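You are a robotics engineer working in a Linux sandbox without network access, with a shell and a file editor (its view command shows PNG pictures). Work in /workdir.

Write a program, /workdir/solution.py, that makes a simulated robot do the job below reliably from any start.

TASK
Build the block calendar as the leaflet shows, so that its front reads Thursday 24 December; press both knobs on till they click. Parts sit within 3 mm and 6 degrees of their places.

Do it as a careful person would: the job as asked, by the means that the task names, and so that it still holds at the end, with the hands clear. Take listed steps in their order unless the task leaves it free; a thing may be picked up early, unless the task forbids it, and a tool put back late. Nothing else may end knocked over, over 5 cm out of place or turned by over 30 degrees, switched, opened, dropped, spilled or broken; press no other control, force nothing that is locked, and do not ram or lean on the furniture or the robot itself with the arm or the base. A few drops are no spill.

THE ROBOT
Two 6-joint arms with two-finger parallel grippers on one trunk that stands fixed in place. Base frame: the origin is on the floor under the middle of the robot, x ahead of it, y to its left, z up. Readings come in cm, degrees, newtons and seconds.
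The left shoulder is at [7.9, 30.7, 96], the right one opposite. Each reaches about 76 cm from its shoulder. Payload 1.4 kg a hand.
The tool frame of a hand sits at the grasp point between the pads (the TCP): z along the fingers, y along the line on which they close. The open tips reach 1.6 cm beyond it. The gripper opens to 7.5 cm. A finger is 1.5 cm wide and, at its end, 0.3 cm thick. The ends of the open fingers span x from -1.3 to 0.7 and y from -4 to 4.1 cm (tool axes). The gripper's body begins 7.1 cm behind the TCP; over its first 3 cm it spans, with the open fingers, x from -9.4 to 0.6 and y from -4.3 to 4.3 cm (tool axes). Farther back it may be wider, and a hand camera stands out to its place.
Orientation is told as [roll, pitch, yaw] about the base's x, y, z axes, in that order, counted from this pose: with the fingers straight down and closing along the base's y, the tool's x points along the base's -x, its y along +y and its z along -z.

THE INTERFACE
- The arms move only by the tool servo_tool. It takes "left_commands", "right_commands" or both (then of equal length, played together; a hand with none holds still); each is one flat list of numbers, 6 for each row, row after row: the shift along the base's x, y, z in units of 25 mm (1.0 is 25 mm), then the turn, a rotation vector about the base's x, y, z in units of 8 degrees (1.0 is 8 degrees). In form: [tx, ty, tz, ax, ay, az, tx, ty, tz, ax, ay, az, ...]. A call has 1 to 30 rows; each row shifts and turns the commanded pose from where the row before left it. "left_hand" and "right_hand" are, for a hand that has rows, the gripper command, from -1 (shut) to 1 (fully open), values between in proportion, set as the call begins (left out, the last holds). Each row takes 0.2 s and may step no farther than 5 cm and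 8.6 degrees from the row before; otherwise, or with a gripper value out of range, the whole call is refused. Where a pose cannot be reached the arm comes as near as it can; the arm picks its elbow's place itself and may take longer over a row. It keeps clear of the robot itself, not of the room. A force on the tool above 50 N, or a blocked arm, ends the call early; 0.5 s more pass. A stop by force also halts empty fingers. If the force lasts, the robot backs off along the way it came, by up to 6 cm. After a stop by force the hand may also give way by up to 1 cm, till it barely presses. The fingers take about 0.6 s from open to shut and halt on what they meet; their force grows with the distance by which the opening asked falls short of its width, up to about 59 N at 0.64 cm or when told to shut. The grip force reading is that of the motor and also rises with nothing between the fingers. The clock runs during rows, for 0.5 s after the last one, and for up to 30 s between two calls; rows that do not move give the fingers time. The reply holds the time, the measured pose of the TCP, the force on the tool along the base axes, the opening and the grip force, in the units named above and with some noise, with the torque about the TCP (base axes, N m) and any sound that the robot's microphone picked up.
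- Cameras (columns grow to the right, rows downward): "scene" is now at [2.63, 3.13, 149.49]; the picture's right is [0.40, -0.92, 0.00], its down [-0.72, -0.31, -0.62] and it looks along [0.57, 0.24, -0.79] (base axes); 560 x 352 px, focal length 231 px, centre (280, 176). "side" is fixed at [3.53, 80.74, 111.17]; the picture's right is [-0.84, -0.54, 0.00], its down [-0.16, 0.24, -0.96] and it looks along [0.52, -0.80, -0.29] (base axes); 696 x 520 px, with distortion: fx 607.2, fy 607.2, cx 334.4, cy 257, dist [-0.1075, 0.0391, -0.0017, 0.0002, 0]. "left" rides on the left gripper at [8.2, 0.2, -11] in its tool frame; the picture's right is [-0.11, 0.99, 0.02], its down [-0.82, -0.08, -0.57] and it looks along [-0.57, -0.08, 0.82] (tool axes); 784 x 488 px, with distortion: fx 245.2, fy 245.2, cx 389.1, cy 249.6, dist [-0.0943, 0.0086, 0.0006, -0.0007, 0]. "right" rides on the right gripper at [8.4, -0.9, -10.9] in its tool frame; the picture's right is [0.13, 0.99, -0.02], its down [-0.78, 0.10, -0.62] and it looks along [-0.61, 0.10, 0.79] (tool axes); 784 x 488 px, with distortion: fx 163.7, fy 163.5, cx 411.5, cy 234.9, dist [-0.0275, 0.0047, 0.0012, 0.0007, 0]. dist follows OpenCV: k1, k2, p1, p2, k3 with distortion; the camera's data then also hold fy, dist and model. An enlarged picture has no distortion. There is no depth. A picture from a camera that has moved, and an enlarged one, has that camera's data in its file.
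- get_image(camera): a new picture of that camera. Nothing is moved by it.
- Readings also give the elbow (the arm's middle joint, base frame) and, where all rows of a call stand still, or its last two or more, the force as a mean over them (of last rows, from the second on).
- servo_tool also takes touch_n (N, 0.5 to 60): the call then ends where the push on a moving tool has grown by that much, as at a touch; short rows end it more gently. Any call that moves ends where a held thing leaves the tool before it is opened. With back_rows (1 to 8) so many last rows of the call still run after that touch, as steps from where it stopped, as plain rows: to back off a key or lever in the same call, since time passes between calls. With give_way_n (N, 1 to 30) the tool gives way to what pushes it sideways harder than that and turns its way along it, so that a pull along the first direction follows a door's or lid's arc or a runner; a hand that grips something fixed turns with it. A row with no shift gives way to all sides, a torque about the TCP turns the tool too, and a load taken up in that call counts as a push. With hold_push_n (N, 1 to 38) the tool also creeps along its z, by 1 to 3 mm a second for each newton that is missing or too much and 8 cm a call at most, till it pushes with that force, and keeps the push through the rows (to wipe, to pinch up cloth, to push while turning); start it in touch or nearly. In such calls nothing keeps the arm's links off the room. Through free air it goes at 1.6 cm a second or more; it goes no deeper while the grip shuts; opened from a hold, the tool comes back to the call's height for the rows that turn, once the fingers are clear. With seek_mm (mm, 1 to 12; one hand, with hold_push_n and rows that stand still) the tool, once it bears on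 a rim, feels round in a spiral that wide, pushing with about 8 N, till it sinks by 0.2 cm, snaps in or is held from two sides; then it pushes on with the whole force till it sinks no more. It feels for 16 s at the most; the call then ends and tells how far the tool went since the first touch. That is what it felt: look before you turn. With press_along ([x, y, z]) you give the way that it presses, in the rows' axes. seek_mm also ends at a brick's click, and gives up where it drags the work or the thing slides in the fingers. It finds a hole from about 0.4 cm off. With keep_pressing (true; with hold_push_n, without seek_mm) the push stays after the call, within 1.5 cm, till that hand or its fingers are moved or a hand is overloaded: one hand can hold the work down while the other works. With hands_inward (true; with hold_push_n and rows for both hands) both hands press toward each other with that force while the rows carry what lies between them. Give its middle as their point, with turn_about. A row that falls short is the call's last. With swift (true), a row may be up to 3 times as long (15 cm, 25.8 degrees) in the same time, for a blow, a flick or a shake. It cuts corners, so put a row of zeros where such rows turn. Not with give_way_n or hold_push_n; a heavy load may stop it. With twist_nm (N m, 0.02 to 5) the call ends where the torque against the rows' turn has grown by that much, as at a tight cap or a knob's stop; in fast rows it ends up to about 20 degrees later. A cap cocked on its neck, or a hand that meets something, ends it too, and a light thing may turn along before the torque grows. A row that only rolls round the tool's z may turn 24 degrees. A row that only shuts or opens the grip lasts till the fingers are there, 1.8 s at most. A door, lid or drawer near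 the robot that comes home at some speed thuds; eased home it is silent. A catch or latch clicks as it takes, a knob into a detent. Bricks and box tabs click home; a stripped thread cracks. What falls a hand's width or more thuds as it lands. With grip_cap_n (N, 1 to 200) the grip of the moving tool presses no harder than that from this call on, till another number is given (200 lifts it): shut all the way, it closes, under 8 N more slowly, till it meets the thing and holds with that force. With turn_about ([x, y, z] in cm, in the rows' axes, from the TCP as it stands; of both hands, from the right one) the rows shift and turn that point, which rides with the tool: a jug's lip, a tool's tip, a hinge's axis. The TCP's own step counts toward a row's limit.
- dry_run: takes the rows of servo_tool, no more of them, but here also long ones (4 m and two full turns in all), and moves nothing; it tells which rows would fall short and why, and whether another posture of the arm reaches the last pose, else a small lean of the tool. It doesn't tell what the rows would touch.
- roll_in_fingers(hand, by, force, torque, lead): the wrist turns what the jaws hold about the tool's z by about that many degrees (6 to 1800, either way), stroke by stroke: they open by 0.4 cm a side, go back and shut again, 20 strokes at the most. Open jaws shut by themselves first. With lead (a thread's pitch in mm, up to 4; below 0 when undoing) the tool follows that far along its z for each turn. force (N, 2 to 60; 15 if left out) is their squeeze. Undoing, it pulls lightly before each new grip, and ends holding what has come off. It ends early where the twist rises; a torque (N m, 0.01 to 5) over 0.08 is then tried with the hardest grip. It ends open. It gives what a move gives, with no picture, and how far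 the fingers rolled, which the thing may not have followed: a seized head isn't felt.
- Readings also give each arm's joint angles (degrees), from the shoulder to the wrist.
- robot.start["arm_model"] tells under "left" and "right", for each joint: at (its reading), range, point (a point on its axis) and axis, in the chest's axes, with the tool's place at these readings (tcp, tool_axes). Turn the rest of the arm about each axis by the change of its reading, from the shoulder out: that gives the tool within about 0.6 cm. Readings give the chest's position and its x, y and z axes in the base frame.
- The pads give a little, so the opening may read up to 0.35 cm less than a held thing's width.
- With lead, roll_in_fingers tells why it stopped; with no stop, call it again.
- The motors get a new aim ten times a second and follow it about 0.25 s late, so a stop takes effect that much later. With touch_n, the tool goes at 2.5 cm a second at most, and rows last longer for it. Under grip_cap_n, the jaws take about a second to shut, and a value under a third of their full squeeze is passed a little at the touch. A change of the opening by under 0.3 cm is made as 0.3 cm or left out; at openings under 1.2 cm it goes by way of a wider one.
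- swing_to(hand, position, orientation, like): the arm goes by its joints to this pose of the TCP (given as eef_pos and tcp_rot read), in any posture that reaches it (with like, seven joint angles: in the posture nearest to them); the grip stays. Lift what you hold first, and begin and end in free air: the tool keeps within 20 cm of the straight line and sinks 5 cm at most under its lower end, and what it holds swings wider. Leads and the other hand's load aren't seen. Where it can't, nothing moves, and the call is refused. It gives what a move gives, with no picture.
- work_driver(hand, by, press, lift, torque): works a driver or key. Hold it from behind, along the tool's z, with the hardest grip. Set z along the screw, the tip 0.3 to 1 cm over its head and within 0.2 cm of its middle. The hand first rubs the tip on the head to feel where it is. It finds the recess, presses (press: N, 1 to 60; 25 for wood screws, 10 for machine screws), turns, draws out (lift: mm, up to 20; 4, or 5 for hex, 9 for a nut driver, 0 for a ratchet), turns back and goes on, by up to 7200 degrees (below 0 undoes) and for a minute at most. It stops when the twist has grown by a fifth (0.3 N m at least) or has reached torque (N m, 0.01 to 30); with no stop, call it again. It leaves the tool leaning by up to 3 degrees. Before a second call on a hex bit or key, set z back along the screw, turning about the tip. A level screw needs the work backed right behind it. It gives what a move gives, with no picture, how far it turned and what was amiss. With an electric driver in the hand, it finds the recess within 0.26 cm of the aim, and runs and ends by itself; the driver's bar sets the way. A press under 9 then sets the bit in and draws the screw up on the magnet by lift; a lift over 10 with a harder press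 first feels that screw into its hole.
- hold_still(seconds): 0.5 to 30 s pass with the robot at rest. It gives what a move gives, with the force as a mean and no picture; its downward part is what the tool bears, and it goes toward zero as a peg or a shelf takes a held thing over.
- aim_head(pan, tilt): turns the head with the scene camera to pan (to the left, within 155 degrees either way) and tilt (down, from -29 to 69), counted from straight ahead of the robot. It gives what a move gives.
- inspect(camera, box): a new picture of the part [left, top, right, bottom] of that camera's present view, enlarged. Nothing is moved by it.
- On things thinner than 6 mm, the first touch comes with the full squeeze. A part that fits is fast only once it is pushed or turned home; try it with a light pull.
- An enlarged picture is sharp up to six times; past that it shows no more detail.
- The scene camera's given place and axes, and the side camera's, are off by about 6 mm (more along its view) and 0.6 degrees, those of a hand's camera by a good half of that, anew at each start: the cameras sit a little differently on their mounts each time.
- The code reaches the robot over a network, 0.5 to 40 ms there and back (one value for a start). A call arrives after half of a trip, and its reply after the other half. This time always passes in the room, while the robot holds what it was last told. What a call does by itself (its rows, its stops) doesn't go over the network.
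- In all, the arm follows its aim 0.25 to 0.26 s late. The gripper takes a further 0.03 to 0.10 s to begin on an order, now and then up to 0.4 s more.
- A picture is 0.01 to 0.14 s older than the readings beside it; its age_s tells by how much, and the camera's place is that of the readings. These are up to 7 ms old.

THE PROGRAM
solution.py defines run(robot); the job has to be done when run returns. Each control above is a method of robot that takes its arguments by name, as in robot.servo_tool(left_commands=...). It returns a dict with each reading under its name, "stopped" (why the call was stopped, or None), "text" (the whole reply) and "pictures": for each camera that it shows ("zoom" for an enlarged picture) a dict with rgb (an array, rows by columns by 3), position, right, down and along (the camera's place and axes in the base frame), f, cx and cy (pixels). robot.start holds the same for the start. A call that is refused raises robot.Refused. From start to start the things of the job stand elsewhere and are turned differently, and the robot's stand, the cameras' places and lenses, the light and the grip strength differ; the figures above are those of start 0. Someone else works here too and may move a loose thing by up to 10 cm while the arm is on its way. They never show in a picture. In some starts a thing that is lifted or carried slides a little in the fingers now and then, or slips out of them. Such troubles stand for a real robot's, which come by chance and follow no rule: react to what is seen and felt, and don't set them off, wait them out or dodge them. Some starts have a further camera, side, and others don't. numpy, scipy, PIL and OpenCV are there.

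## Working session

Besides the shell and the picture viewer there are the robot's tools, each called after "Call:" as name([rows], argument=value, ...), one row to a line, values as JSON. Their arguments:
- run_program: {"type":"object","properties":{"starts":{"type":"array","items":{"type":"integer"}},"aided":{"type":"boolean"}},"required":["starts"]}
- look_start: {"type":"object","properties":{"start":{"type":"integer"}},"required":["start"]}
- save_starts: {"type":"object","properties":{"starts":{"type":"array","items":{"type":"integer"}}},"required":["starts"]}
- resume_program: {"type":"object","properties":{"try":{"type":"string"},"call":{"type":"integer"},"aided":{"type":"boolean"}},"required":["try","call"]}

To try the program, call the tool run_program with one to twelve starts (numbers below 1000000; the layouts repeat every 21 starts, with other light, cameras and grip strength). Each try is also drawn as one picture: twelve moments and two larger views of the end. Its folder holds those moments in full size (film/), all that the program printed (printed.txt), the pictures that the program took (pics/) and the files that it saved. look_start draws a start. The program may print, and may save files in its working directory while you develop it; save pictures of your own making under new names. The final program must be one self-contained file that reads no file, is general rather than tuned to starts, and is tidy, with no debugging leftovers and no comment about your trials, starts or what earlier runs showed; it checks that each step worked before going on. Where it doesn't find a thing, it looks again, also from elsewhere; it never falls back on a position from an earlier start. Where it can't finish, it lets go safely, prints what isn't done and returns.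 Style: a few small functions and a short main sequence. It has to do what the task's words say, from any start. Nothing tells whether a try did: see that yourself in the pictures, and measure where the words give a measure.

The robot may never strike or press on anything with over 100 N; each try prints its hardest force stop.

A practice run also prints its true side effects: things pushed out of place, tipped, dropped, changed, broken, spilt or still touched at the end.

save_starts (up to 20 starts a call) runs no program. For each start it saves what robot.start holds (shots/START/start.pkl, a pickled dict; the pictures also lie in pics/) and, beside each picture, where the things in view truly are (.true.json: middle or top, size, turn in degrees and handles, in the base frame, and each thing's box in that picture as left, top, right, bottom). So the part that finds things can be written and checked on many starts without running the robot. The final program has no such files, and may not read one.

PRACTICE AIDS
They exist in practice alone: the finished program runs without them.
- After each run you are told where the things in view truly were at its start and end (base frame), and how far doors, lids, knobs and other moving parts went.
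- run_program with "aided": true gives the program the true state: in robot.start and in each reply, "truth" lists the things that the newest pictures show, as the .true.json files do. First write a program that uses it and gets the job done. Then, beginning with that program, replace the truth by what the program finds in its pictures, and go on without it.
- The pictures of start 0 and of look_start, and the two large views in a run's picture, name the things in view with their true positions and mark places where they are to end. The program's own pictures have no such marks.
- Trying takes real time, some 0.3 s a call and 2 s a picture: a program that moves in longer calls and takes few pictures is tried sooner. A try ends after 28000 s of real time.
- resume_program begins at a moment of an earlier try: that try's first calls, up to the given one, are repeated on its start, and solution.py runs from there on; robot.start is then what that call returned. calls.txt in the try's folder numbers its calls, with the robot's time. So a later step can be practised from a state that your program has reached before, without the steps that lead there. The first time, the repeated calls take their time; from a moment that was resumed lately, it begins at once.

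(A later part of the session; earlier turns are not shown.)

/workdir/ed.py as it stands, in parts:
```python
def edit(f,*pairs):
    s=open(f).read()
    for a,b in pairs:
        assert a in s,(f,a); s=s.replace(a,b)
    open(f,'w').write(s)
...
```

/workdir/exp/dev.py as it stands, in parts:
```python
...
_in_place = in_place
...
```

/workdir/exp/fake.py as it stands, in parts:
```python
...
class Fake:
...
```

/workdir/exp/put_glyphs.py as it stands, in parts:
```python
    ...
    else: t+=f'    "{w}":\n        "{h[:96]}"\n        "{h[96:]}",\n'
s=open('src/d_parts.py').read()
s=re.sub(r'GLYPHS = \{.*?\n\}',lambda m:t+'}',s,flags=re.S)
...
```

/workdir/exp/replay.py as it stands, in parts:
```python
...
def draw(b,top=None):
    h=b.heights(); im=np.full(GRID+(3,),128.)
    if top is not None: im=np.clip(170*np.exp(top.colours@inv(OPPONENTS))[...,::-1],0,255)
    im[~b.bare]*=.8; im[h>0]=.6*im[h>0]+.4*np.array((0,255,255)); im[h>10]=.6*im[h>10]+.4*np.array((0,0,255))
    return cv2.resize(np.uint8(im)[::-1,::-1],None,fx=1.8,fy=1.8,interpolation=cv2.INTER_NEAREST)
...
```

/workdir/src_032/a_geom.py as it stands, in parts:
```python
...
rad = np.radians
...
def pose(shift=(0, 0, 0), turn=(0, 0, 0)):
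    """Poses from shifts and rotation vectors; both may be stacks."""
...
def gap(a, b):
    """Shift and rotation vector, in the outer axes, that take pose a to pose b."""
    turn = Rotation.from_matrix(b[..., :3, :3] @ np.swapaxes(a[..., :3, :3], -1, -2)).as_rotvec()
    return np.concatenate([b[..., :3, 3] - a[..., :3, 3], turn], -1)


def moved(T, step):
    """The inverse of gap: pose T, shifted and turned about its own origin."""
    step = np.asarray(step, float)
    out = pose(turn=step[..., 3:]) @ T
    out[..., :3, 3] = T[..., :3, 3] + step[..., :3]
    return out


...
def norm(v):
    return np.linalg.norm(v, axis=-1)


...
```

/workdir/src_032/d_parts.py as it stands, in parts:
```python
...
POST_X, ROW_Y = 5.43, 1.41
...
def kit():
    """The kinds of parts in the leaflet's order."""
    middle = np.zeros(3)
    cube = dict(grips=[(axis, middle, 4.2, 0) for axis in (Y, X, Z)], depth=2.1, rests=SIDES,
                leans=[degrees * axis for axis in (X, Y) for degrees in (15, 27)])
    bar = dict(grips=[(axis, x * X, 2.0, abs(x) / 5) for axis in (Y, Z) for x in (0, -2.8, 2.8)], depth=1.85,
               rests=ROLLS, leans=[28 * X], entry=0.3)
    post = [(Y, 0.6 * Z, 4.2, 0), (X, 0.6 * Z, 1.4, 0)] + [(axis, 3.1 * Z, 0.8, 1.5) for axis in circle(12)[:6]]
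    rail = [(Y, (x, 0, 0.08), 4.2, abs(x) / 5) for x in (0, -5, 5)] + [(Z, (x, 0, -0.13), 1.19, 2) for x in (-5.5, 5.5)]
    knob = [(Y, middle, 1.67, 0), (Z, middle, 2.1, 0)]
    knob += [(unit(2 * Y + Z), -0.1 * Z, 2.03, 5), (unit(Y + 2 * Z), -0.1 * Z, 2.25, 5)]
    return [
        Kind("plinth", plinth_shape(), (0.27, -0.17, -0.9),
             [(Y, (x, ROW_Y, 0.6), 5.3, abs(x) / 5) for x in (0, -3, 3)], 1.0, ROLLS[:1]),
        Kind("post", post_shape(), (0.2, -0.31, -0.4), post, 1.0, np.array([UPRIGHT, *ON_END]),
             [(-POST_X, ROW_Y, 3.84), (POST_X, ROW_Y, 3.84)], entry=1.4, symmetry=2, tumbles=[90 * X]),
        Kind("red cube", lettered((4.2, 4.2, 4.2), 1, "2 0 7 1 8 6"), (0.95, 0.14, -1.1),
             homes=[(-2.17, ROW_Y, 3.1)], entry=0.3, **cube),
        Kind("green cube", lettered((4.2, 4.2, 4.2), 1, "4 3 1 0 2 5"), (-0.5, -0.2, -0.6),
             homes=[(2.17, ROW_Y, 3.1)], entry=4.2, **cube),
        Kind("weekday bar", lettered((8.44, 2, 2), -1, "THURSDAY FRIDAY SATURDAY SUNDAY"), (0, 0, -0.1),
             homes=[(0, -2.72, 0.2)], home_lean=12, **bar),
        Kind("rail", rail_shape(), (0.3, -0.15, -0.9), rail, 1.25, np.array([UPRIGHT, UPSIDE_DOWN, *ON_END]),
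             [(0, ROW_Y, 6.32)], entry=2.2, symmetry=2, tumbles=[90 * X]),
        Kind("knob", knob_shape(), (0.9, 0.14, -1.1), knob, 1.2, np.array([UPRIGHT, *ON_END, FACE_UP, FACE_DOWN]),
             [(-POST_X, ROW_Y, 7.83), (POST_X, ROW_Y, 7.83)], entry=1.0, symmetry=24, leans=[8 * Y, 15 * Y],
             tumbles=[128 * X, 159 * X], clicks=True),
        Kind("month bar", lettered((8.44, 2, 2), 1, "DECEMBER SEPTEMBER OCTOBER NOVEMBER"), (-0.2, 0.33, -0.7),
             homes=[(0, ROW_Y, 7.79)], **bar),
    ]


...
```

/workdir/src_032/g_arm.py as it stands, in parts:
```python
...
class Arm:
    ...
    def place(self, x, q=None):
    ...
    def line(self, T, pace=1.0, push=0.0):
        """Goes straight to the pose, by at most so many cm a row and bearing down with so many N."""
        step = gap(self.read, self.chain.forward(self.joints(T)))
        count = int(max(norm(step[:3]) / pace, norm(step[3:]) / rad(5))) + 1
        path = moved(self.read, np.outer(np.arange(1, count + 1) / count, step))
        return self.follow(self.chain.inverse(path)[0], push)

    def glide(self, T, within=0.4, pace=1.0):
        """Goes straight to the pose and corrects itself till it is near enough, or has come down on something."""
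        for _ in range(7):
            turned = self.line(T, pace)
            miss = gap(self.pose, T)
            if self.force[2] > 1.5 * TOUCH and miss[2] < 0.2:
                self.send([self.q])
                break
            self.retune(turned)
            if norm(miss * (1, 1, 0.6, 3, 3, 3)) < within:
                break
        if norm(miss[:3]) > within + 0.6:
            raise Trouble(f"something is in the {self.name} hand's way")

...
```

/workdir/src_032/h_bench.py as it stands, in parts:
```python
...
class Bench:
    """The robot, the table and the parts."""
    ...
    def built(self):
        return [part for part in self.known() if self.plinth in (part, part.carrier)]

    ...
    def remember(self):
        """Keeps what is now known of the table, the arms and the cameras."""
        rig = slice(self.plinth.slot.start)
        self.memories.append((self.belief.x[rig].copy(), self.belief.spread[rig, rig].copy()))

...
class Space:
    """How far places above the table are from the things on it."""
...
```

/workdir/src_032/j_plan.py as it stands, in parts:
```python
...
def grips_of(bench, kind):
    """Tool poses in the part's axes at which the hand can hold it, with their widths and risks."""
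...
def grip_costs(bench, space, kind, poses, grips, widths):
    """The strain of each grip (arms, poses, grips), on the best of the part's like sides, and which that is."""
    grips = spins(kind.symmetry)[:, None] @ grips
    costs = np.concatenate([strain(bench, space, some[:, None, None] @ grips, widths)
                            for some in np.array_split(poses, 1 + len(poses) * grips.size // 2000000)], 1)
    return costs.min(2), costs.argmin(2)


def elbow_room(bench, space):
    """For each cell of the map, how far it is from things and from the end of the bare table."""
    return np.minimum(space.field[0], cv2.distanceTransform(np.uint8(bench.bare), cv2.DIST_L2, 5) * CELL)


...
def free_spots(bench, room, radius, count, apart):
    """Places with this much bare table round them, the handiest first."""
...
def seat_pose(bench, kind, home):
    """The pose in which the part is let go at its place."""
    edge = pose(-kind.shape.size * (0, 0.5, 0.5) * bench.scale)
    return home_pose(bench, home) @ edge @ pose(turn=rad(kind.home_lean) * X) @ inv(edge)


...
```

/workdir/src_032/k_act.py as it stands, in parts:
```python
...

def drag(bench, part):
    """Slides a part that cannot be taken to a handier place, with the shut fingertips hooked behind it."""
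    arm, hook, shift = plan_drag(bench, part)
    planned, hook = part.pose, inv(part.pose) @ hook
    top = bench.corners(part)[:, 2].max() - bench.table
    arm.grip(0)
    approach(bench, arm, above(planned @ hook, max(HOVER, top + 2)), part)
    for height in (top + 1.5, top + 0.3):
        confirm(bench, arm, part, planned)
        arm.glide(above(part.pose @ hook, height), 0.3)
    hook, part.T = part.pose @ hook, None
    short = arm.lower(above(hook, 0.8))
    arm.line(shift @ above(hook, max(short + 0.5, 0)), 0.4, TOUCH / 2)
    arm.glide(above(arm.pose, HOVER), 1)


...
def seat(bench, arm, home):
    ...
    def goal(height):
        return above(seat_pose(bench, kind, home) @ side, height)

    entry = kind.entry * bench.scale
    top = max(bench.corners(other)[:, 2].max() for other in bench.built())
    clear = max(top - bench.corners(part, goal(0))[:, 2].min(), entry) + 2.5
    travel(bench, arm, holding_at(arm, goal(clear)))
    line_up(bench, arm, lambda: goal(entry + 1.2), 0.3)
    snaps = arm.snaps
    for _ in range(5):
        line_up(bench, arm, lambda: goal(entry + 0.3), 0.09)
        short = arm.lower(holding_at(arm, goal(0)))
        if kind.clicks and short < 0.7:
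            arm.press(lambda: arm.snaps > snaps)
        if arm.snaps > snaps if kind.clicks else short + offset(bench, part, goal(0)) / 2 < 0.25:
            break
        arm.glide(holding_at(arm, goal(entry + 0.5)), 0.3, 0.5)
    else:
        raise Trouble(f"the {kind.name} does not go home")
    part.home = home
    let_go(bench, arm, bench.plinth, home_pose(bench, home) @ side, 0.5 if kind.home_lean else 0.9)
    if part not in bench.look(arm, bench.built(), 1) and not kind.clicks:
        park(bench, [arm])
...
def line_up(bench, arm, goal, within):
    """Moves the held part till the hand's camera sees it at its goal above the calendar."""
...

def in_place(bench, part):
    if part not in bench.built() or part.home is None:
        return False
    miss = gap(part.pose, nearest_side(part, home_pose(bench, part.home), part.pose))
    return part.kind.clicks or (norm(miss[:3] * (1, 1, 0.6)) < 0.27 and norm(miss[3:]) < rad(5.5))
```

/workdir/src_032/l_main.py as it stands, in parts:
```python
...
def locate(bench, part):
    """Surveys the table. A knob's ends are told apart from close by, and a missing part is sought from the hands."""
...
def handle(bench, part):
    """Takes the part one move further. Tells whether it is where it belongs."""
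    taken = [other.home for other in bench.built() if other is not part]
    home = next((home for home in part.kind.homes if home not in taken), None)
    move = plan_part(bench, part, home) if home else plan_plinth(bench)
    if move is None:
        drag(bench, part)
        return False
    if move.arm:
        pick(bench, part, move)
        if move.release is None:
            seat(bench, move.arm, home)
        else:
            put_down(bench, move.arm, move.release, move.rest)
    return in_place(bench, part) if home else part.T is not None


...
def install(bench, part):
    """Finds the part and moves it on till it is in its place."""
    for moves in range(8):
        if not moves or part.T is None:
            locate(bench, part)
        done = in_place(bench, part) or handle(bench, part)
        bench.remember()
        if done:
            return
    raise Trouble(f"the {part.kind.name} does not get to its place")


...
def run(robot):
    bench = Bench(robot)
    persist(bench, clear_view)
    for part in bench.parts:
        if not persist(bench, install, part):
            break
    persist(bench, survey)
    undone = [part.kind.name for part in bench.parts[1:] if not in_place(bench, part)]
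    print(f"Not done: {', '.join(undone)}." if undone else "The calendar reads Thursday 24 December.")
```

```bash
cd /workdir && python3 - <<'EOF'
from ed import *
edit('src/d_parts.py',
 ("[(-POST_X, ROW_Y, 3.84), (POST_X, ROW_Y, 3.84)]","[(-POST_X, ROW_Y, 3.86), (POST_X, ROW_Y, 3.86)]"),
 ("(0, ROW_Y, 6.32)","(0, ROW_Y, 6.36)"),
 ("[(-POST_X, ROW_Y, 7.83), (POST_X, ROW_Y, 7.83)]","[(-POST_X, ROW_Y, 7.88), (POST_X, ROW_Y, 7.88)]"),
 ("(0, ROW_Y, 7.79)","(0, ROW_Y, 7.83)"),
 ("(0, -2.72, 0.2)","(0, -2.72, 0.11)"),
 ("leans=[28 * X], entry=0.3)","leans=[28 * X], entry=0.35)"))
edit('src/g_arm.py',
 ('''        for _ in range(7):
            turned = self.line(T, pace)
            miss = gap(self.pose, T)
''','''        aim, nearest = T, np.inf
        for _ in range(7):
            turned = self.line(aim, pace)
            miss = gap(self.pose, T)
            aim, nearest = moved(self.pose, 0.75 * miss), min(nearest, norm(miss[:3]))
'''),
 ("        if norm(miss[:3]) > within + 0.6:","        if nearest > within + 0.6:"))
edit('src/k_act.py',
 ("    for _ in range(5):\n        line_up(bench, arm, lambda: goal(entry + 0.3), 0.09)","    for leeway in np.linspace(0.14, 0.29, 6):\n        line_up(bench, arm, lambda: goal(entry + 0.3), 0.09)"),
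 ("goal(0)) / 2 < 0.25:","goal(0)) / 2 < leeway:"),
 ("def in_place(bench, part):\n","def in_place(bench, part, degrees):\n    \"\"\"Whether the part sits at its place, turned by less than so many degrees.\"\"\"\n"),
 ("< rad(5.5))","< rad(degrees))"))
edit('src/l_main.py',
 ('''    """Takes the part one move further. Tells whether it is where it belongs."""''','''    """Takes the part one move further."""'''),
 ('''        drag(bench, part)
        return False
    if move.arm:''','''        drag(bench, part)
    elif move.arm:'''),
 ("    return in_place(bench, part) if home else part.T is not None\n",""),
 ('''    """Finds the part and moves it on till it is in its place."""
    for moves in range(8):
        if not moves or part.T is None:
            locate(bench, part)
        done = in_place(bench, part) or handle(bench, part)
        bench.remember()
        if done:
            return
''','''    """Finds the part and moves it on till it is in its place. One that sits askew is set in afresh."""
    degrees = min(3 + bench.setbacks, 6)
    for moves in range(8):
        if not moves or part.T is None:
            locate(bench, part)
        if not in_place(bench, part, degrees):
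            handle(bench, part)
        bench.remember()
        if part.T is not None if part is bench.plinth else in_place(bench, part, degrees):
            return
'''),
 ("if not in_place(bench, part)]","if not in_place(bench, part, 6)]"))
edit('exp/dev.py',("def in_place(bench, part):\n    r = _in_place(bench, part)","def in_place(bench, part, d):\n    r = _in_place(bench, part, d)"))
EOF
python3 build.py dev
```

```text
(no output)
```

Call:
run_program(starts=[13,21,22,26,27,28,29,30,35,37,39,40])

```text
start 13: the program ran to its end; ended at 800 s after 809 calls; force stops 0; side effects: none; picture: runs/038_start13/film.png
truly, at the start (base frame, cm): 
truly, at the end (base frame, cm): calendar plinth middle [39.9, -43.4, 74.5], turned -134.0 degrees; red number cube middle [42.4, -42.8, 77.8], turned -134.0 degrees; green number cube middle [39.4, -46.0, 77.8], turned -134.0 degrees; weekday bar middle [37.8, -41.5, 74.6], turned -134.0 degrees; month bar middle [40.9, -44.4, 82.7], turned -134.0 degrees; side post middle [44.8, -40.4, 78.6], turned -134.0 degrees; side post middle [37.0, -48.5, 78.6], turned 46.0 degrees; top rail middle [41.0, -44.5, 81.2], turned -134.0 degrees; red knob middle [44.8, -40.4, 82.8], turned -105.0 degrees; red knob middle [37.0, -48.5, 82.8], turned 19.0 degrees
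1x The calendar reads Thursday 24 December. | 1x real time 798

start 21: the program ran to its end; ended at 851 s after 899 calls; force stops 0; side effects: none; picture: runs/038_start21/film.png
truly, at the start (base frame, cm): calendar plinth middle [59.7, 24.1, 74.9], turned 115.0 degrees; red number cube middle [47.6, 6.3, 75.7], turned -80.0 degrees; green number cube middle [35.1, 33.4, 75.7], turned -30.0 degrees; weekday bar middle [54.5, -1.2, 74.7], turned -104.0 degrees; month bar middle [38.5, 26.1, 74.7], turned -172.0 degrees; side post middle [47.2, 40.4, 77.4], turned 130.0 degrees; side post middle [48.3, 32.1, 77.4], turned -88.0 degrees; top rail middle [69.1, -11.6, 74.4], turned 179.0 degrees; red knob middle [39.1, 16.5, 74.5], turned 24.0 degrees; red knob middle [45.8, 11.9, 74.5], turned -38.0 degrees; post holder middle [50.8, 47.1, 74.7], turned -39.0 degrees; paperback middle [53.5, 59.5, 82.6], turned -92.0 degrees
truly, at the end (base frame, cm): calendar plinth middle [36.3, -6.6, 74.9], turned -150.0 degrees; red number cube middle [38.6, -6.7, 77.8], turned -150.0 degrees; green number cube middle [35.2, -8.7, 77.8], turned -150.0 degrees; weekday bar middle [35.1, -4.4, 75.0], turned -150.0 degrees; month bar middle [36.9, -7.8, 82.2], turned -150.0 degrees; side post middle [32.6, -10.2, 78.5], turned 30.0 degrees; side post middle [41.3, -5.2, 78.5], turned -150.0 degrees; top rail middle [37.0, -7.7, 80.8], turned -150.0 degrees; red knob middle [32.6, -10.2, 82.2], turned 75.0 degrees; red knob middle [41.3, -5.2, 82.2], turned -180.0 degrees
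1x the green cube does not lie as it did | 1x The calendar reads Thursday 24 December. | 1x real time 826

start 22: the program ran to its end; ended at 1159 s after 1257 calls; force stops 0; side effects: none; picture: runs/038_start22/film.png
truly, at the start (base frame, cm): 
truly, at the end (base frame, cm): calendar plinth middle [41.3, -18.9, 75.2], turned -75.0 degrees; red number cube middle [42.2, -16.2, 78.5], turned -75.0 degrees; green number cube middle [43.3, -20.7, 78.5], turned -75.0 degrees; weekday bar middle [38.5, -19.7, 75.3], turned -75.0 degrees; month bar middle [50.6, 30.4, 74.9], turned 139.0 degrees; side post middle [44.3, -24.1, 79.3], turned 105.0 degrees; side post middle [41.2, -12.9, 79.3], turned -75.0 degrees; top rail middle [42.8, -18.4, 82.0], turned -75.0 degrees; red knob middle [41.2, -12.9, 83.6], turned 43.0 degrees; red knob middle [44.3, -24.1, 83.6], turned -7.0 degrees
1x the red cube does not lie as it did | 2x the left arm does not reach | 1x something is in the right hand's way | 1x stopped in row 8 (right hand): the held thing left the tool; the comma | 8x neither hand gets at the month bar | 1x Not done: month bar. | 1x real time 1214

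start 26: the program ran to its end; ended at 908 s after 890 calls; force stops 0; side effects: none; picture: runs/038_start26/film.png
truly, at the start (base frame, cm): calendar plinth middle [50.4, -20.6, 75.5], turned -58.0 degrees; red number cube middle [45.4, -3.2, 76.3], turned -40.0 degrees; green number cube middle [59.6, 15.6, 76.3], turned -61.0 degrees; weekday bar middle [28.8, 15.0, 75.2], turned 83.0 degrees; month bar middle [61.7, -14.5, 75.2], turned -73.0 degrees; side post middle [54.6, 28.4, 78.1], turned 38.0 degrees; side post middle [33.6, 36.0, 78.1], turned 10.0 degrees; top rail middle [70.2, -5.9, 74.9], turned 172.0 degrees; red knob middle [51.9, 23.1, 75.1], turned 21.0 degrees; red knob middle [56.9, 2.5, 75.1], turned -66.0 degrees; post holder middle [40.2, 35.1, 76.8], turned -91.0 degrees; leaflet middle [76.3, 25.5, 88.5], turned -62.0 degrees
truly, at the end (base frame, cm): calendar plinth middle [31.3, 0.1, 75.5], turned -31.0 degrees; red number cube middle [30.1, 2.4, 78.5], turned -31.0 degrees; green number cube middle [33.8, 0.1, 78.5], turned -31.0 degrees; weekday bar middle [29.9, -2.1, 75.6], turned -31.0 degrees; month bar middle [32.0, 1.4, 83.1], turned -31.0 degrees; side post middle [36.5, -1.4, 79.3], turned -30.0 degrees; side post middle [27.4, 4.0, 79.3], turned -31.0 degrees; top rail middle [32.0, 1.3, 81.7], turned 150.0 degrees; red knob middle [36.5, -1.4, 83.2], turned 124.0 degrees; red knob middle [27.4, 4.0, 83.2], turned 141.0 degrees
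1x The calendar reads Thursday 24 December. | 1x real time 867

start 27: the program ran to its end; ended at 905 s after 947 calls; force stops 0; side effects: none; picture: runs/038_start27/film.png
truly, at the start (base frame, cm): calendar plinth middle [40.9, 22.5, 74.7], turned -70.0 degrees; red number cube middle [48.4, -22.5, 75.4], turned -114.0 degrees; green number cube middle [45.4, 6.6, 75.4], turned 39.0 degrees; weekday bar middle [49.0, -32.1, 74.4], turned -109.0 degrees; month bar middle [67.1, 12.9, 74.4], turned -85.0 degrees; side post middle [63.7, 23.2, 77.2], turned 161.0 degrees; side post middle [61.3, -12.1, 77.2], turned -41.0 degrees; top rail middle [37.0, -16.3, 74.2], turned 45.0 degrees; red knob middle [51.9, -12.2, 74.3], turned -116.0 degrees; red knob middle [38.3, -2.4, 74.3], turned 87.0 degrees; paperback middle [63.8, -50.2, 82.4], turned -68.0 degrees; post holder middle [59.9, 6.5, 74.4], turned -84.0 degrees
truly, at the end (base frame, cm): calendar plinth middle [33.0, 7.8, 74.7], turned -46.0 degrees; red number cube middle [32.5, 10.2, 77.6], turned -46.0 degrees; green number cube middle [35.4, 7.3, 77.6], turned -46.0 degrees; weekday bar middle [31.2, 6.0, 74.8], turned -46.0 degrees; month bar middle [33.8, 8.7, 82.0], turned -46.0 degrees; side post middle [37.4, 5.0, 78.3], turned 134.0 degrees; side post middle [30.4, 12.3, 78.3], turned -46.0 degrees; top rail middle [34.0, 8.7, 80.6], turned -46.0 degrees; red knob middle [37.4, 5.0, 82.0], turned -48.0 degrees; red knob middle [30.4, 12.3, 82.0], turned 62.0 degrees
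1x The calendar reads Thursday 24 December. | 1x real time 861

start 28: the program ran to its end; ended at 947 s after 993 calls; force stops 0; side effects: none; picture: runs/038_start28/film.png
truly, at the start (base frame, cm): calendar plinth middle [57.7, 18.1, 74.9], turned -106.0 degrees; red number cube middle [49.8, 2.6, 75.6], turned -96.0 degrees; green number cube middle [48.2, 25.4, 75.6], turned -1.0 degrees; weekday bar middle [36.0, 39.9, 74.6], turned -160.0 degrees; month bar middle [38.9, 3.0, 74.6], turned -137.0 degrees; side post middle [46.3, 31.4, 77.3], turned -179.0 degrees; side post middle [42.8, 17.6, 77.3], turned 122.0 degrees; top rail middle [54.5, -10.1, 74.3], turned 161.0 degrees; red knob middle [44.7, -12.1, 74.4], turned 3.0 degrees; red knob middle [58.3, 28.0, 74.4], turned -1.0 degrees; post holder middle [57.9, 44.4, 74.6], turned -96.0 degrees
truly, at the end (base frame, cm): calendar plinth middle [30.7, 10.8, 74.9], turned -46.0 degrees; red number cube middle [30.1, 13.1, 77.7], turned -46.0 degrees; green number cube middle [33.1, 10.2, 77.7], turned -46.0 degrees; weekday bar middle [28.9, 9.0, 75.0], turned -46.0 degrees; month bar middle [31.6, 11.6, 82.1], turned -46.0 degrees; side post middle [28.1, 15.3, 78.4], turned 134.0 degrees; side post middle [35.1, 8.1, 78.4], turned 134.0 degrees; top rail middle [31.7, 11.7, 80.7], turned -46.0 degrees; red knob middle [35.1, 8.1, 82.1], turned -57.0 degrees; red knob middle [28.1, 15.3, 82.1], turned -22.0 degrees
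1x the plinth does not lie as it did | 1x the fingers missed the plinth | 1x stopped in row 7 (left hand): the held thing left the tool; the comman | 1x stopped in row 8 (left hand): the held thing left the tool; the comman | 1x The calendar reads Thursday 24 December. | 1x real time 918

start 29: the program ran to its end; ended at 539 s after 863 calls; force stops 0; side effects: none; picture: runs/038_start29/film.png
truly, at the start (base frame, cm): calendar plinth middle [42.7, -3.3, 74.3], turned 164.0 degrees; red number cube middle [63.1, -13.8, 75.1], turned -101.0 degrees; green number cube middle [57.0, 33.8, 75.1], turned -19.0 degrees; weekday bar middle [49.2, -13.6, 74.1], turned 50.0 degrees; month bar middle [66.1, 8.4, 74.1], turned 170.0 degrees; side post middle [71.0, 32.2, 76.9], turned 36.0 degrees; side post middle [57.5, 3.3, 76.9], turned 27.0 degrees; top rail middle [57.7, -24.1, 73.8], turned -79.0 degrees; red knob middle [34.0, -10.8, 73.9], turned -88.0 degrees; red knob middle [39.5, 13.7, 73.9], turned -83.0 degrees; paperback middle [50.2, 52.7, 82.0], turned 64.0 degrees; post holder middle [68.1, 21.9, 74.1], turned -92.0 degrees
truly, at the end (base frame, cm): calendar plinth middle [33.1, 5.4, 74.3], turned -31.0 degrees; red number cube middle [63.1, -13.8, 75.1], turned -101.0 degrees; green number cube middle [57.0, 33.8, 75.1], turned -19.0 degrees; weekday bar middle [49.2, -13.6, 74.1], turned 50.0 degrees; month bar middle [66.1, 8.4, 74.1], turned 170.0 degrees; side post middle [44.4, 19.3, 73.8], turned 0.0 degrees; side post middle [29.4, 9.2, 78.0], turned 149.0 degrees; top rail middle [57.7, -24.1, 73.8], turned -79.0 degrees; red knob middle [34.0, -10.8, 73.9], turned -88.0 degrees; red knob middle [39.5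, 13.7, 73.9], turned -83.0 degrees
1x the post does not get to its place | 7x neither hand gets at the post | 1x Not done: post, red cube, green cube, weekday bar, rail, knob, knob, m | 1x real time 594

start 30: the program ran to its end; ended at 766 s after 822 calls; force stops 0; side effects: none; picture: runs/038_start30/film.png
truly, at the start (base frame, cm): 
truly, at the end (base frame, cm): calendar plinth middle [29.8, -5.5, 76.1], turned -136.0 degrees; red number cube middle [32.5, -4.9, 79.5], turned -136.0 degrees; green number cube middle [29.2, -8.1, 79.5], turned -136.0 degrees; weekday bar middle [27.7, -3.4, 76.2], turned -136.0 degrees; month bar middle [30.8, -6.5, 84.5], turned -136.0 degrees; side post middle [26.6, -10.7, 80.3], turned 44.0 degrees; side post middle [35.0, -2.5, 80.3], turned -136.0 degrees; top rail middle [30.8, -6.6, 82.9], turned 44.0 degrees; red knob middle [26.6, -10.7, 84.6], turned -59.0 degrees; red knob middle [35.0, -2.5, 84.6], turned -108.0 degrees
1x the red cube does not lie as it did | 1x The calendar reads Thursday 24 December. | 1x real time 783

start 35: the program ran to its end; ended at 767 s after 806 calls; force stops 0; side effects: none; picture: runs/038_start35/film.png
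truly, at the start (base frame, cm): calendar plinth middle [49.6, 16.4, 76.1], turned -116.0 degrees; red number cube middle [48.1, 44.3, 76.9], turned -79.0 degrees; green number cube middle [47.4, 3.8, 76.9], turned -5.0 degrees; weekday bar middle [35.9, 19.4, 75.8], turned -130.0 degrees; month bar middle [42.6, -6.4, 75.8], turned -105.0 degrees; side post middle [42.8, 35.0, 78.7], turned 109.0 degrees; side post middle [59.1, 0.1, 78.7], turned -111.0 degrees; top rail middle [57.4, -11.5, 75.5], turned -35.0 degrees; red knob middle [30.7, -9.4, 75.6], turned -50.0 degrees; red knob middle [36.9, -24.4, 75.6], turned -156.0 degrees; post holder middle [54.4, 35.0, 77.4], turned -135.0 degrees
truly, at the end (base frame, cm): calendar plinth middle [32.5, 5.9, 76.1], turned -46.0 degrees; red number cube middle [32.0, 8.5, 79.1], turned -46.0 degrees; green number cube middle [35.0, 5.3, 79.1], turned -46.0 degrees; weekday bar middle [30.6, 4.1, 76.2], turned -46.0 degrees; month bar middle [33.5, 7.1, 83.8], turned -46.0 degrees; side post middle [29.8, 10.7, 79.9], turned 134.0 degrees; side post middle [37.2, 3.0, 79.9], turned 134.0 degrees; top rail middle [33.5, 6.9, 82.3], turned -46.0 degrees; red knob middle [37.2, 3.0, 83.8], turned -138.0 degrees; red knob middle [29.8, 10.7, 83.8], turned -34.0 degrees
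  return _methods._mean(a, axis=axis, dtype=dtype,
1x the rail and its place are not both in sight | 1x The calendar reads Thursday 24 December. | 1x real time 763

start 37: the program ran to its end; ended at 1065 s after 1064 calls; force stops 0; side effects: none; picture: runs/038_start37/film.png
truly, at the start (base frame, cm): calendar plinth middle [45.1, -8.0, 75.2], turned -109.0 degrees; red number cube middle [50.0, 4.8, 76.0], turned -107.0 degrees; green number cube middle [49.0, -23.6, 76.0], turned -11.0 degrees; weekday bar middle [48.9, -41.2, 74.9], turned -64.0 degrees; month bar middle [48.6, 15.7, 74.9], turned 47.0 degrees; side post middle [61.7, 21.3, 77.9], turned 62.0 degrees; side post middle [69.1, -13.3, 77.9], turned -128.0 degrees; top rail middle [60.5, -23.4, 74.6], turned -99.0 degrees; red knob middle [67.0, 0.6, 74.7], turned -131.0 degrees; red knob middle [58.7, -34.7, 74.7], turned 25.0 degrees; paperback middle [48.3, -62.1, 82.8], turned -79.0 degrees; post holder middle [59.7, 6.0, 74.9], turned -65.0 degrees
truly, at the end (base frame, cm): calendar plinth middle [34.5, -4.5, 75.2], turned -135.0 degrees; red number cube middle [37.2, -3.9, 78.4], turned -135.0 degrees; green number cube middle [34.0, -7.1, 78.4], turned -135.0 degrees; weekday bar middle [32.5, -2.5, 75.3], turned -135.0 degrees; month bar middle [35.5, -5.5, 83.2], turned -135.0 degrees; side post middle [39.5, -1.5, 79.2], turned 45.0 degrees; side post middle [31.6, -9.4, 79.2], turned -135.0 degrees; top rail middle [35.6, -5.5, 81.7], turned 45.0 degrees; red knob middle [39.5, -1.5, 83.3], turned -162.0 degrees; red knob middle [31.6, -9.4, 83.3], turned 174.0 degrees
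1x stopped in row 11 (right hand): the held thing left the tool; the comm | 1x The calendar reads Thursday 24 December. | 1x real time 1021

start 39: the program ran to its end; ended at 775 s after 839 calls; force stops 0; side effects: none; picture: runs/038_start39/film.png
truly, at the start (base frame, cm): calendar plinth middle [47.1, 7.9, 75.0], turned -106.0 degrees; red number cube middle [51.3, 44.0, 75.8], turned -122.0 degrees; green number cube middle [49.5, -8.2, 75.8], turned -157.0 degrees; weekday bar middle [43.2, -18.9, 74.7], turned 109.0 degrees; month bar middle [43.5, 29.2, 74.7], turned 94.0 degrees; side post middle [35.5, 28.1, 77.6], turned -19.0 degrees; side post middle [44.8, 21.9, 77.6], turned -97.0 degrees; top rail middle [58.3, -19.1, 74.4], turned 99.0 degrees; red knob middle [49.8, 23.3, 74.6], turned 148.0 degrees; red knob middle [34.2, 7.8, 74.6], turned -73.0 degrees; post holder middle [55.9, 29.6, 74.7], turned -114.0 degrees; paperback middle [61.9, 55.9, 82.6], turned 148.0 degrees
truly, at the end (base frame, cm): calendar plinth middle [30.7, -5.6, 75.0], turned -134.0 degrees; red number cube middle [33.2, -5.0, 78.0], turned -134.0 degrees; green number cube middle [30.3, -7.9, 78.0], turned -134.0 degrees; weekday bar middle [28.9, -3.7, 75.1], turned -134.0 degrees; month bar middle [31.7, -6.6, 82.5], turned -134.0 degrees; side post middle [28.0, -10.3, 78.7], turned 46.0 degrees; side post middle [35.3, -2.8, 78.7], turned -134.0 degrees; top rail middle [31.7, -6.6, 81.1], turned 46.0 degrees; red knob middle [28.0, -10.3, 82.6], turned 46.0 degrees; red knob middle [35.3, -2.8, 82.6], turned -109.0 degrees
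  return _methods._mean(a, axis=axis, dtype=dtype,
1x The calendar reads Thursday 24 December. | 1x real time 772

start 40: the program ran to its end; ended at 846 s after 863 calls; force stops 0; side effects: none; picture: runs/038_start40/film.png
truly, at the start (base frame, cm): calendar plinth middle [62.1, 2.9, 74.6], turned -167.0 degrees; red number cube middle [51.9, -14.2, 75.4], turned -84.0 degrees; green number cube middle [47.9, 1.7, 75.4], turned 39.0 degrees; weekday bar middle [41.4, -0.6, 74.4], turned -90.0 degrees; month bar middle [61.9, -32.3, 74.4], turned -72.0 degrees; side post middle [54.4, 17.6, 77.1], turned -28.0 degrees; side post middle [43.1, 35.1, 77.1], turned 84.0 degrees; top rail middle [68.0, -11.3, 74.1], turned -72.0 degrees; red knob middle [35.1, -19.1, 74.2], turned -155.0 degrees; red knob middle [42.6, -13.9, 74.2], turned -91.0 degrees; spray bottle middle [42.2, -38.4, 86.9], turned 178.0 degrees; post holder middle [59.1, 25.9, 74.4], turned -47.0 degrees
truly, at the end (base frame, cm): calendar plinth middle [33.1, 0.0, 74.6], turned -90.0 degrees; red number cube middle [34.3, 2.0, 77.5], turned -90.0 degrees; green number cube middle [34.3, -2.0, 77.5], turned -90.0 degrees; weekday bar middle [30.5, 0.0, 74.7], turned -90.0 degrees; month bar middle [34.3, -0.1, 81.9], turned -90.0 degrees; side post middle [34.4, -5.1, 78.2], turned -90.0 degrees; side post middle [34.3, 5.0, 78.2], turned -90.0 degrees; top rail middle [34.4, 0.0, 80.5], turned -89.0 degrees; red knob middle [34.4, -5.1, 82.0], turned -43.0 degrees; red knob middle [34.3, 5.0, 82.0], turned -51.0 degrees; spray bottle middle [42.2, -38.4, 86.9], turned 178.0 degrees
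1x The calendar reads Thursday 24 December. | 1x real time 837
```

```bash
cd /workdir && cp -r src src_038; grep -v "^      v" runs/038_start29/log.txt | grep -v "offset\|recognise s \(red\|green\|week\|month\|rail\|knob\)" | cut -c1-200 | sed -n 18,90p
```

```text
   lower -0.14 in 5 calls [ 0.1  -0.14]
   in hand [ 0.44 -0.02  1.4 ] low -0.13
> plan_part ['post'] 0.5s at [43.91 30.51 77.02] up [ 0. -0.  1.] left q [  5.  40.  96.  44.  90. -56.] tilt 0.0 home
> pick ['post'] call 131 t=120
> seat ['left'] call 145 t=132
   lower -0.02 in 7 calls [0.04 0.04]
   in hand [0.06 0.   1.3 ] low 1.17
   in place? True post [-0.01 -0.03  0.02] [-0.1 -0.4  0. ]
> free_hands [] call 167 t=151
> survey [] call 170 t=153
> plan_part ['post'] -> None
> drag ['post'] call 191 t=166
   drag [70.76 32.28] left by [-3.78 -1.31] tool z [ 0.64 -0.   -0.77] y [-0.77  0.   -0.64]
   lower 4.98 in 14 calls [0.4  0.11]
> survey [] call 217 t=187
    recognise s post 6 [66.9  30.31 73.89] up [ 1. -0. -0.]
> plan_part ['post'] -> None
> drag ['post'] call 247 t=204
   drag [66.9  30.31] left by [-3.94 -0.71] tool z [ 0.62 -0.17 -0.77] y [-0.74  0.2  -0.64]
   lower -1.09 in 5 calls [0.39 0.19]
> survey [] call 264 t=219
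    recognise s post 6 [62.99 29.25 73.9 ] up [ 1.  0. -0.]
> plan_part ['post'] -> None
> drag ['post'] call 299 t=242
   drag [62.99 29.25] left by [-8.73 -4.87] tool z [ 0.41 -0.11 -0.91] y [ 0.88 -0.23  0.42]
   lower -0.93 in 5 calls [ 0.08 -0.08]
> survey [] call 316 t=258
    recognise s post 6 [54.94 25.07 73.85] up [ 1. -0. -0.]
> plan_part ['post'] -> None
> drag ['post'] call 346 t=275
   drag [54.94 25.07] left by [-9.69 -2.45] tool z [ 0.34  0.   -0.94] y [0. 1. 0.]
   lower -0.83 in 6 calls [0.14 0.05]
> survey [] call 362 t=291
    recognise s post 6 [45.9  23.46 73.85] up [ 1. -0. -0.]
> plan_part ['post'] -> None
> drag ['post'] call 392 t=308
   drag [45.9  23.46] left by [-1.46 -3.72] tool z [ 0.34  0.   -0.94] y [0. 1. 0.]
   lower -0.94 in 6 calls [0.07 0.15]
> survey [] call 407 t=321
    recognise s post 6 [45.52 21.29 73.83] up [ 1.  0. -0.]
> plan_part ['post'] -> None
> drag ['post'] call 436 t=338
   drag [45.52 21.29] left by [-1.38 -1.45] tool z [ 0.34  0.   -0.94] y [0. 1. 0.]
   lower -0.95 in 6 calls [0.03 0.05]
> survey [] call 451 t=349
    recognise s post 6 [45.4  20.85 73.82] up [ 1.  0. -0.]
> plan_part ['post'] -> None
> drag ['post'] call 480 t=365
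   drag [45.4  20.85] left by [-1.4  -1.43] tool z [ 0.34  0.   -0.94] y [0. 1. 0.]
   lower -0.96 in 6 calls [-0.01  0.02]
> survey [] call 495 t=377
    recognise s post 6 [45.27 20.5  73.82] up [ 1. -0. -0.]
> plan_part ['post'] -> None
> drag ['post'] call 524 t=393
   drag [45.27 20.5 ] left by [-1.4  -1.42] tool z [ 0.34  0.   -0.94] y [0. 1. 0.]
   lower -0.96 in 6 calls [-0.03  0.02]
Setback: the post does not get to its place
> free_hands [] call 540 t=406
> survey [] call 543 t=408
    recognise s post 6 [45.18 20.14 73.81] up [ 1. -0. -0.]
> plan_part ['post'] -> None
> drag ['post'] call 572 t=427
   drag [45.18 20.14] left by [-0.87 -1.8 ] tool z [ 0.34  0.   -0.94] y [0. 1. 0.]
   lower -0.98 in 6 calls [-0.18 -0.08]
> survey [] call 588 t=439
    recognise s post 6 [45.1  19.63 73.81] up [ 1. -0. -0.]
> plan_part ['post'] -> None
> drag ['post'] call 617 t=454
   drag [45.1  19.63] left by [-1.72  1.03] tool z [ 0.33 -0.09 -0.94] y [0.26 0.97 0.  ]
   lower -0.96 in 6 calls [0.18 0.1 ]
> survey [] call 634 t=470
    recognise s post 6 [43.84 20.37 73.82] up [ 1. -0. -0.]
> plan_part ['post'] -> None
```

View /workdir/runs/038_start29/film.png

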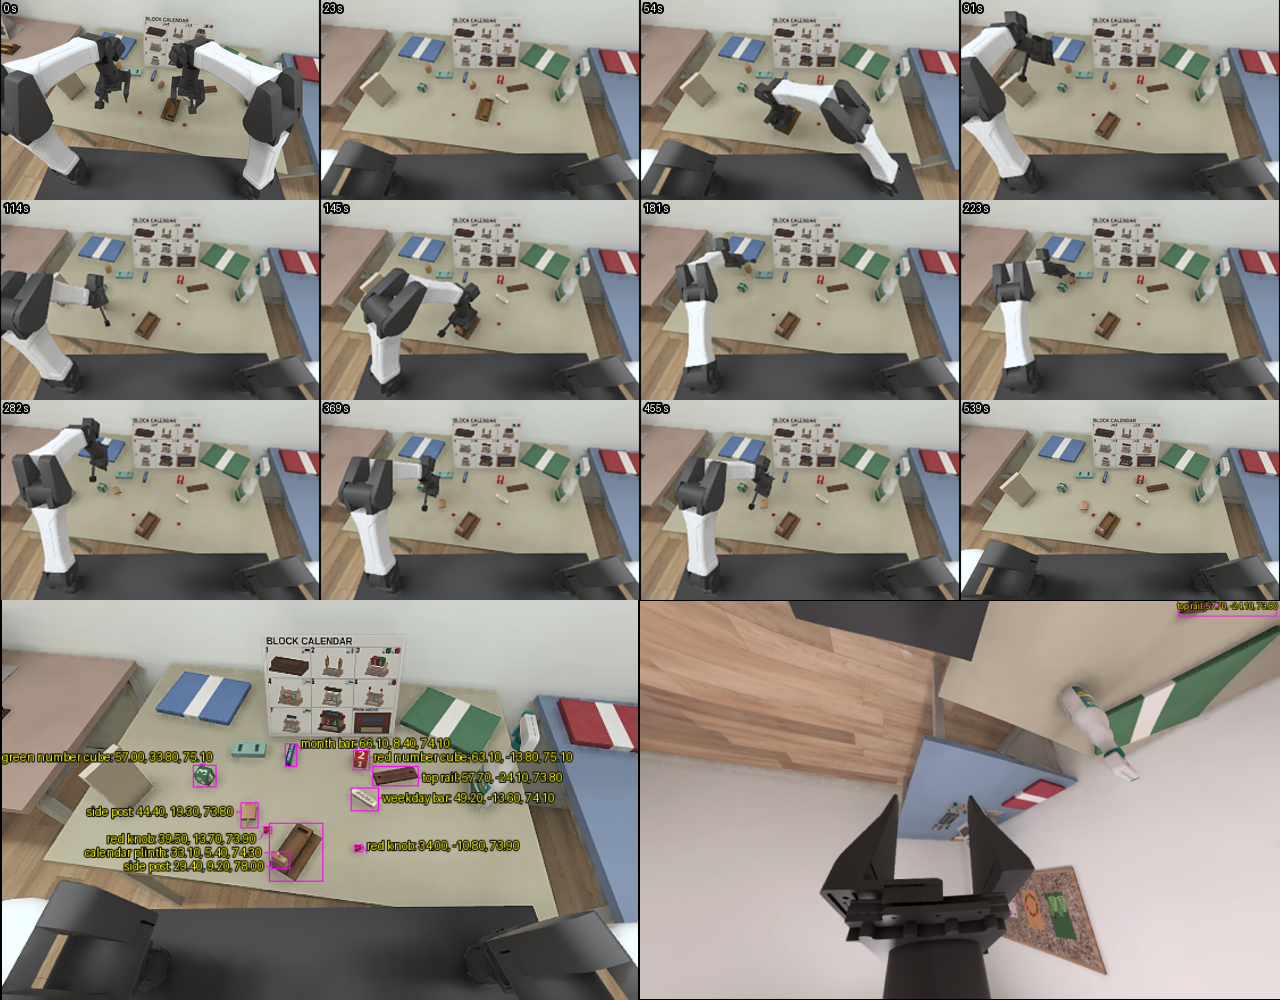

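```bash
cd /workdir && cat exp/fake.py; cat exp/replay.py; ls runs/038_start29/*.pkl runs/038_start22/*.pkl
```

```text
"""Offline bench from the true places: python3 -i exp/fake.py ; b=bench_of(7)"""
import glob,json,pickle,time,sys
exec('\n\n'.join(open(f).read() for f in sorted(glob.glob('/workdir/src/*.py'))))
np.set_printoptions(precision=2, suppress=True, linewidth=200)
NAMES={'plinth':'calendar plinth','post':'side post','red cube':'red number cube','green cube':'green number cube','weekday bar':'weekday bar','rail':'top rail','knob':'red knob','month bar':'month bar','post holder':'post holder'}
class Fake:
    def __init__(s,n): s.start=pickle.load(open(f'/workdir/shots/{n}/start.pkl','rb'))
    def aim_head(s,**k): pass
    def hold_still(s,**k): pass
    def get_image(s,camera): return s.start
def things_of(n):
    things=list(pickle.load(open(f'/workdir/data/s{n%21}.pkl','rb'))['truth'])
    for f in glob.glob(f'/workdir/shots/{n%21}/pics/*.true.json'):
        for t in json.load(open(f))['things']:
            if not any(t['name']==o['name'] and (norm(np.subtract(t['centre'],o['centre']))<2 or t['name'] not in('side post','red knob')) for o in things): things.append(t)
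    return things
def bench_of(n):
    b=Bench(Fake(n)); things=things_of(n)
    pl=[t for t in things if t['name']=='calendar plinth'][0]
    b.belief.x[b.sizes]=pl['foot_top_z'][0],pl['size'][0]/14.04
    left=list(things)
    for part in b.things:
        for t in left:
            if t['name']==NAMES[part.kind.name]:
                left.remove(t); T=pose(t['centre'],rad(t['yaw'])*Z)
                if t['tilt']>45: T=T@ON_END[1] if 'knob' in t['name'] else T@FACE_UP
                part.T=b.grounded(part,T); break
    b.bare[50:]=True
    for t in left:
        if 'centre' not in t or 'size' not in t: continue
        sz=t['size'] if t['name']!='post holder' else [11,5.5,5]
        b.clutter=np.maximum(b.clutter,footprint(apply(pose(t['centre'],rad(t['yaw'])*Z),box(*sz).corners))*(t['foot_top_z'][1]-t['foot_top_z'][0]))
    for a in b.arms: a.q=PARKED.copy()
    b.left=left
    return b
def show(b,part,r):
    if r is None or r.arm is None: return r and 'stay'
    tl=lambda T: int(np.degrees(np.arccos(min(1,-T[2,2]))))
    s=f"{r.arm.name[0]}{tl(part.pose@r.grip)}"
    return s+('>H' if r.release is None else f">{r.release[0,3]:.0f},{r.release[1,3]:.0f}/{tl(r.release@r.grip)}")
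def survey_bench(n):
    b=bench_of(n); d=b.data=pickle.load(open(f'/workdir/data/s{n}.pkl','rb')); b.head.T=camera_pose(d['full']); b.head.lens=d['full']
    b.views=[View(p) for p in [d['full']]+d['tiles']]; return b
"""Replays the first survey of a run: b,top=first_survey('runs/029_start2')"""
exec(open('/workdir/exp/fake.py').read())
import os
def picture(p):
    d=json.load(open(p[:-3]+'json')); d['rgb']=cv2.imread(p)[...,::-1].copy(); return d
class Replay(Fake):
    def __init__(s,d):
        n=int(d.split('start')[1]); Fake.__init__(s,n); key=lambda p:int(os.path.basename(p).split('_')[0])
        s.zooms=sorted(glob.glob(d+'/pics/*_zoom.png'),key=key); s.scene=sorted(glob.glob(d+'/pics/*_scene.png'),key=key)[-1]; s.i=0
    def get_image(s,camera): return {'pictures':{'scene':picture(s.scene)}}
    def inspect(s,camera,box): s.i+=1; return {'pictures':{'zoom':picture(s.zooms[s.i-1])}}
def first_survey(d):
    b=Bench(Replay(d))
    for a in b.arms: a.q=PARKED.copy()
    return b,survey(b)
def draw(b,top=None):
    h=b.heights(); im=np.full(GRID+(3,),128.)
    if top is not None: im=np.clip(170*np.exp(top.colours@inv(OPPONENTS))[...,::-1],0,255)
    im[~b.bare]*=.8; im[h>0]=.6*im[h>0]+.4*np.array((0,255,255)); im[h>10]=.6*im[h>10]+.4*np.array((0,0,255))
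    return cv2.resize(np.uint8(im)[::-1,::-1],None,fx=1.8,fy=1.8,interpolation=cv2.INTER_NEAREST)
if __name__=='__main__' and sys.argv[0].endswith('replay.py'):
    ims=[draw(*first_survey(d)) for d in sys.argv[1:]]
    if len(ims)%2: ims.append(0*ims[0])
    cv2.imwrite('tmp/a.png',np.vstack([np.hstack(ims[i:i+2]) for i in range(0,len(ims),2)]))
runs/038_start22/state1105.pkl
runs/038_start22/state1124.pkl
runs/038_start22/state1143.pkl
runs/038_start22/state1162.pkl
runs/038_start22/state1181.pkl
runs/038_start22/state1200.pkl
runs/038_start22/state1219.pkl
runs/038_start22/state1238.pkl
runs/038_start22/state290.pkl
runs/038_start22/state338.pkl
runs/038_start22/state343.pkl
runs/038_start22/state429.pkl
runs/038_start22/state552.pkl
runs/038_start29/state540.pkl
runs/038_start29/state709.pkl
runs/038_start29/state731.pkl
runs/038_start29/state753.pkl
runs/038_start29/state775.pkl
runs/038_start29/state797.pkl
runs/038_start29/state819.pkl
runs/038_start29/state841.pkl
```

```bash
cd /workdir && cat >> exp/replay.py <<'EOF'
def load(path):
    n=int(path.split('start')[1].split('/')[0]); b=Bench(Fake(n%21 if n%21<20 else 0)); s=pickle.load(open(path,'rb')); who=[None,*b.arms,b.plinth]
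    b.belief.x,b.belief.spread,b.clutter,b.bare,b.head.T=s['x'],s['P'],s['clutter'].astype(float),s['bare'],s['head']
    for p,(T,c,h) in zip(b.things,s['parts']): p.T,p.carrier,p.home=T,who[c],h
    for a,q,w in zip(b.arms,s['q'],s['w']): a.q,a.opening=q,w
    return b
EOF
cat > tmp/d.py <<'EOF'
exec(open('/workdir/exp/replay.py').read())
b=load('runs/038_start29/state709.pkl'); c=load('runs/038_start22/state1124.pkl')
cv2.imwrite('tmp/a.png',np.vstack([draw(b),draw(c)]))
for b,p in ((b,b.parts[2]),(c,c.parts[9])):
    kind=p.kind; home=kind.homes[-1]; space=Space(b,[p]); grips,widths,risks=grips_of(b,kind)
    taking=grip_costs(b,space,kind,p.pose[None],grips,widths)[0]
    seats = pose(np.outer((0, kind.entry), Z)) @ seat_pose(b, kind, home)
    seating = grip_costs(b, Space(b, [p, *b.built()]), kind, seats, grips, widths)[0].max(1)
    print(p.pose[:3,3],np.isfinite(taking).sum(-1).ravel(),np.isfinite(seating).sum(-1), free_spots(b, elbow_room(b, space), norm(kind.shape.size[:2]) / 2 + 1.5, 10, 7)[:,:2].round().tolist())
    print(np.degrees(np.arccos(-(p.pose@grips)[np.isfinite(taking[0,0])][:,2,2])).round(), np.degrees(np.arccos(-grips[np.isfinite(taking[0,0])][:,2,2])).round())
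EOF
rm -f tmp/*.png; python3 tmp/d.py 2>&1 | tail -20
```

```text
Traceback (most recent call last):
  File "/workdir/tmp/d.py", line 2, in <module>
    b=load('runs/038_start29/state709.pkl'); c=load('runs/038_start22/state1124.pkl')
  File "<string>", line 26, in load
  File "<string>", line 897, in __init__
  File "<string>", line 1042, in look_at_fingers
  File "<string>", line 978, in snap
AttributeError: 'Fake' object has no attribute 'inspect'
```

View /workdir/tmp/a.png

```text
The path /workdir/tmp/a.png does not exist. Please provide a valid path.
```

```bash
cd /workdir && sed -i "s/^def load(path):/def load(path):\n    Bench.look_at_fingers=lambda s,a:None/" exp/replay.py; rm -f tmp/*.png; python3 tmp/d.py 2>&1 | tail -20
```

```text
[43.98 19.31 73.82] [2 0] [202 184] [[28.0, -5.0], [42.0, -7.0], [43.0, 23.0], [44.0, -26.0], [37.0, -20.0], [47.0, -2.0], [44.0, 31.0], [48.0, 10.0], [36.0, 23.0], [48.0, 17.0]]
[180.   0.] [90. 90.]
[50.52 30.58 74.8 ] [0 0] [14 57] [[31.0, -1.0], [35.0, 5.0], [39.0, 11.0], [38.0, -1.0], [30.0, 11.0], [42.0, 5.0], [45.0, 14.0], [26.0, 5.0], [30.0, -8.0], [47.0, -0.0]]
[] []
```

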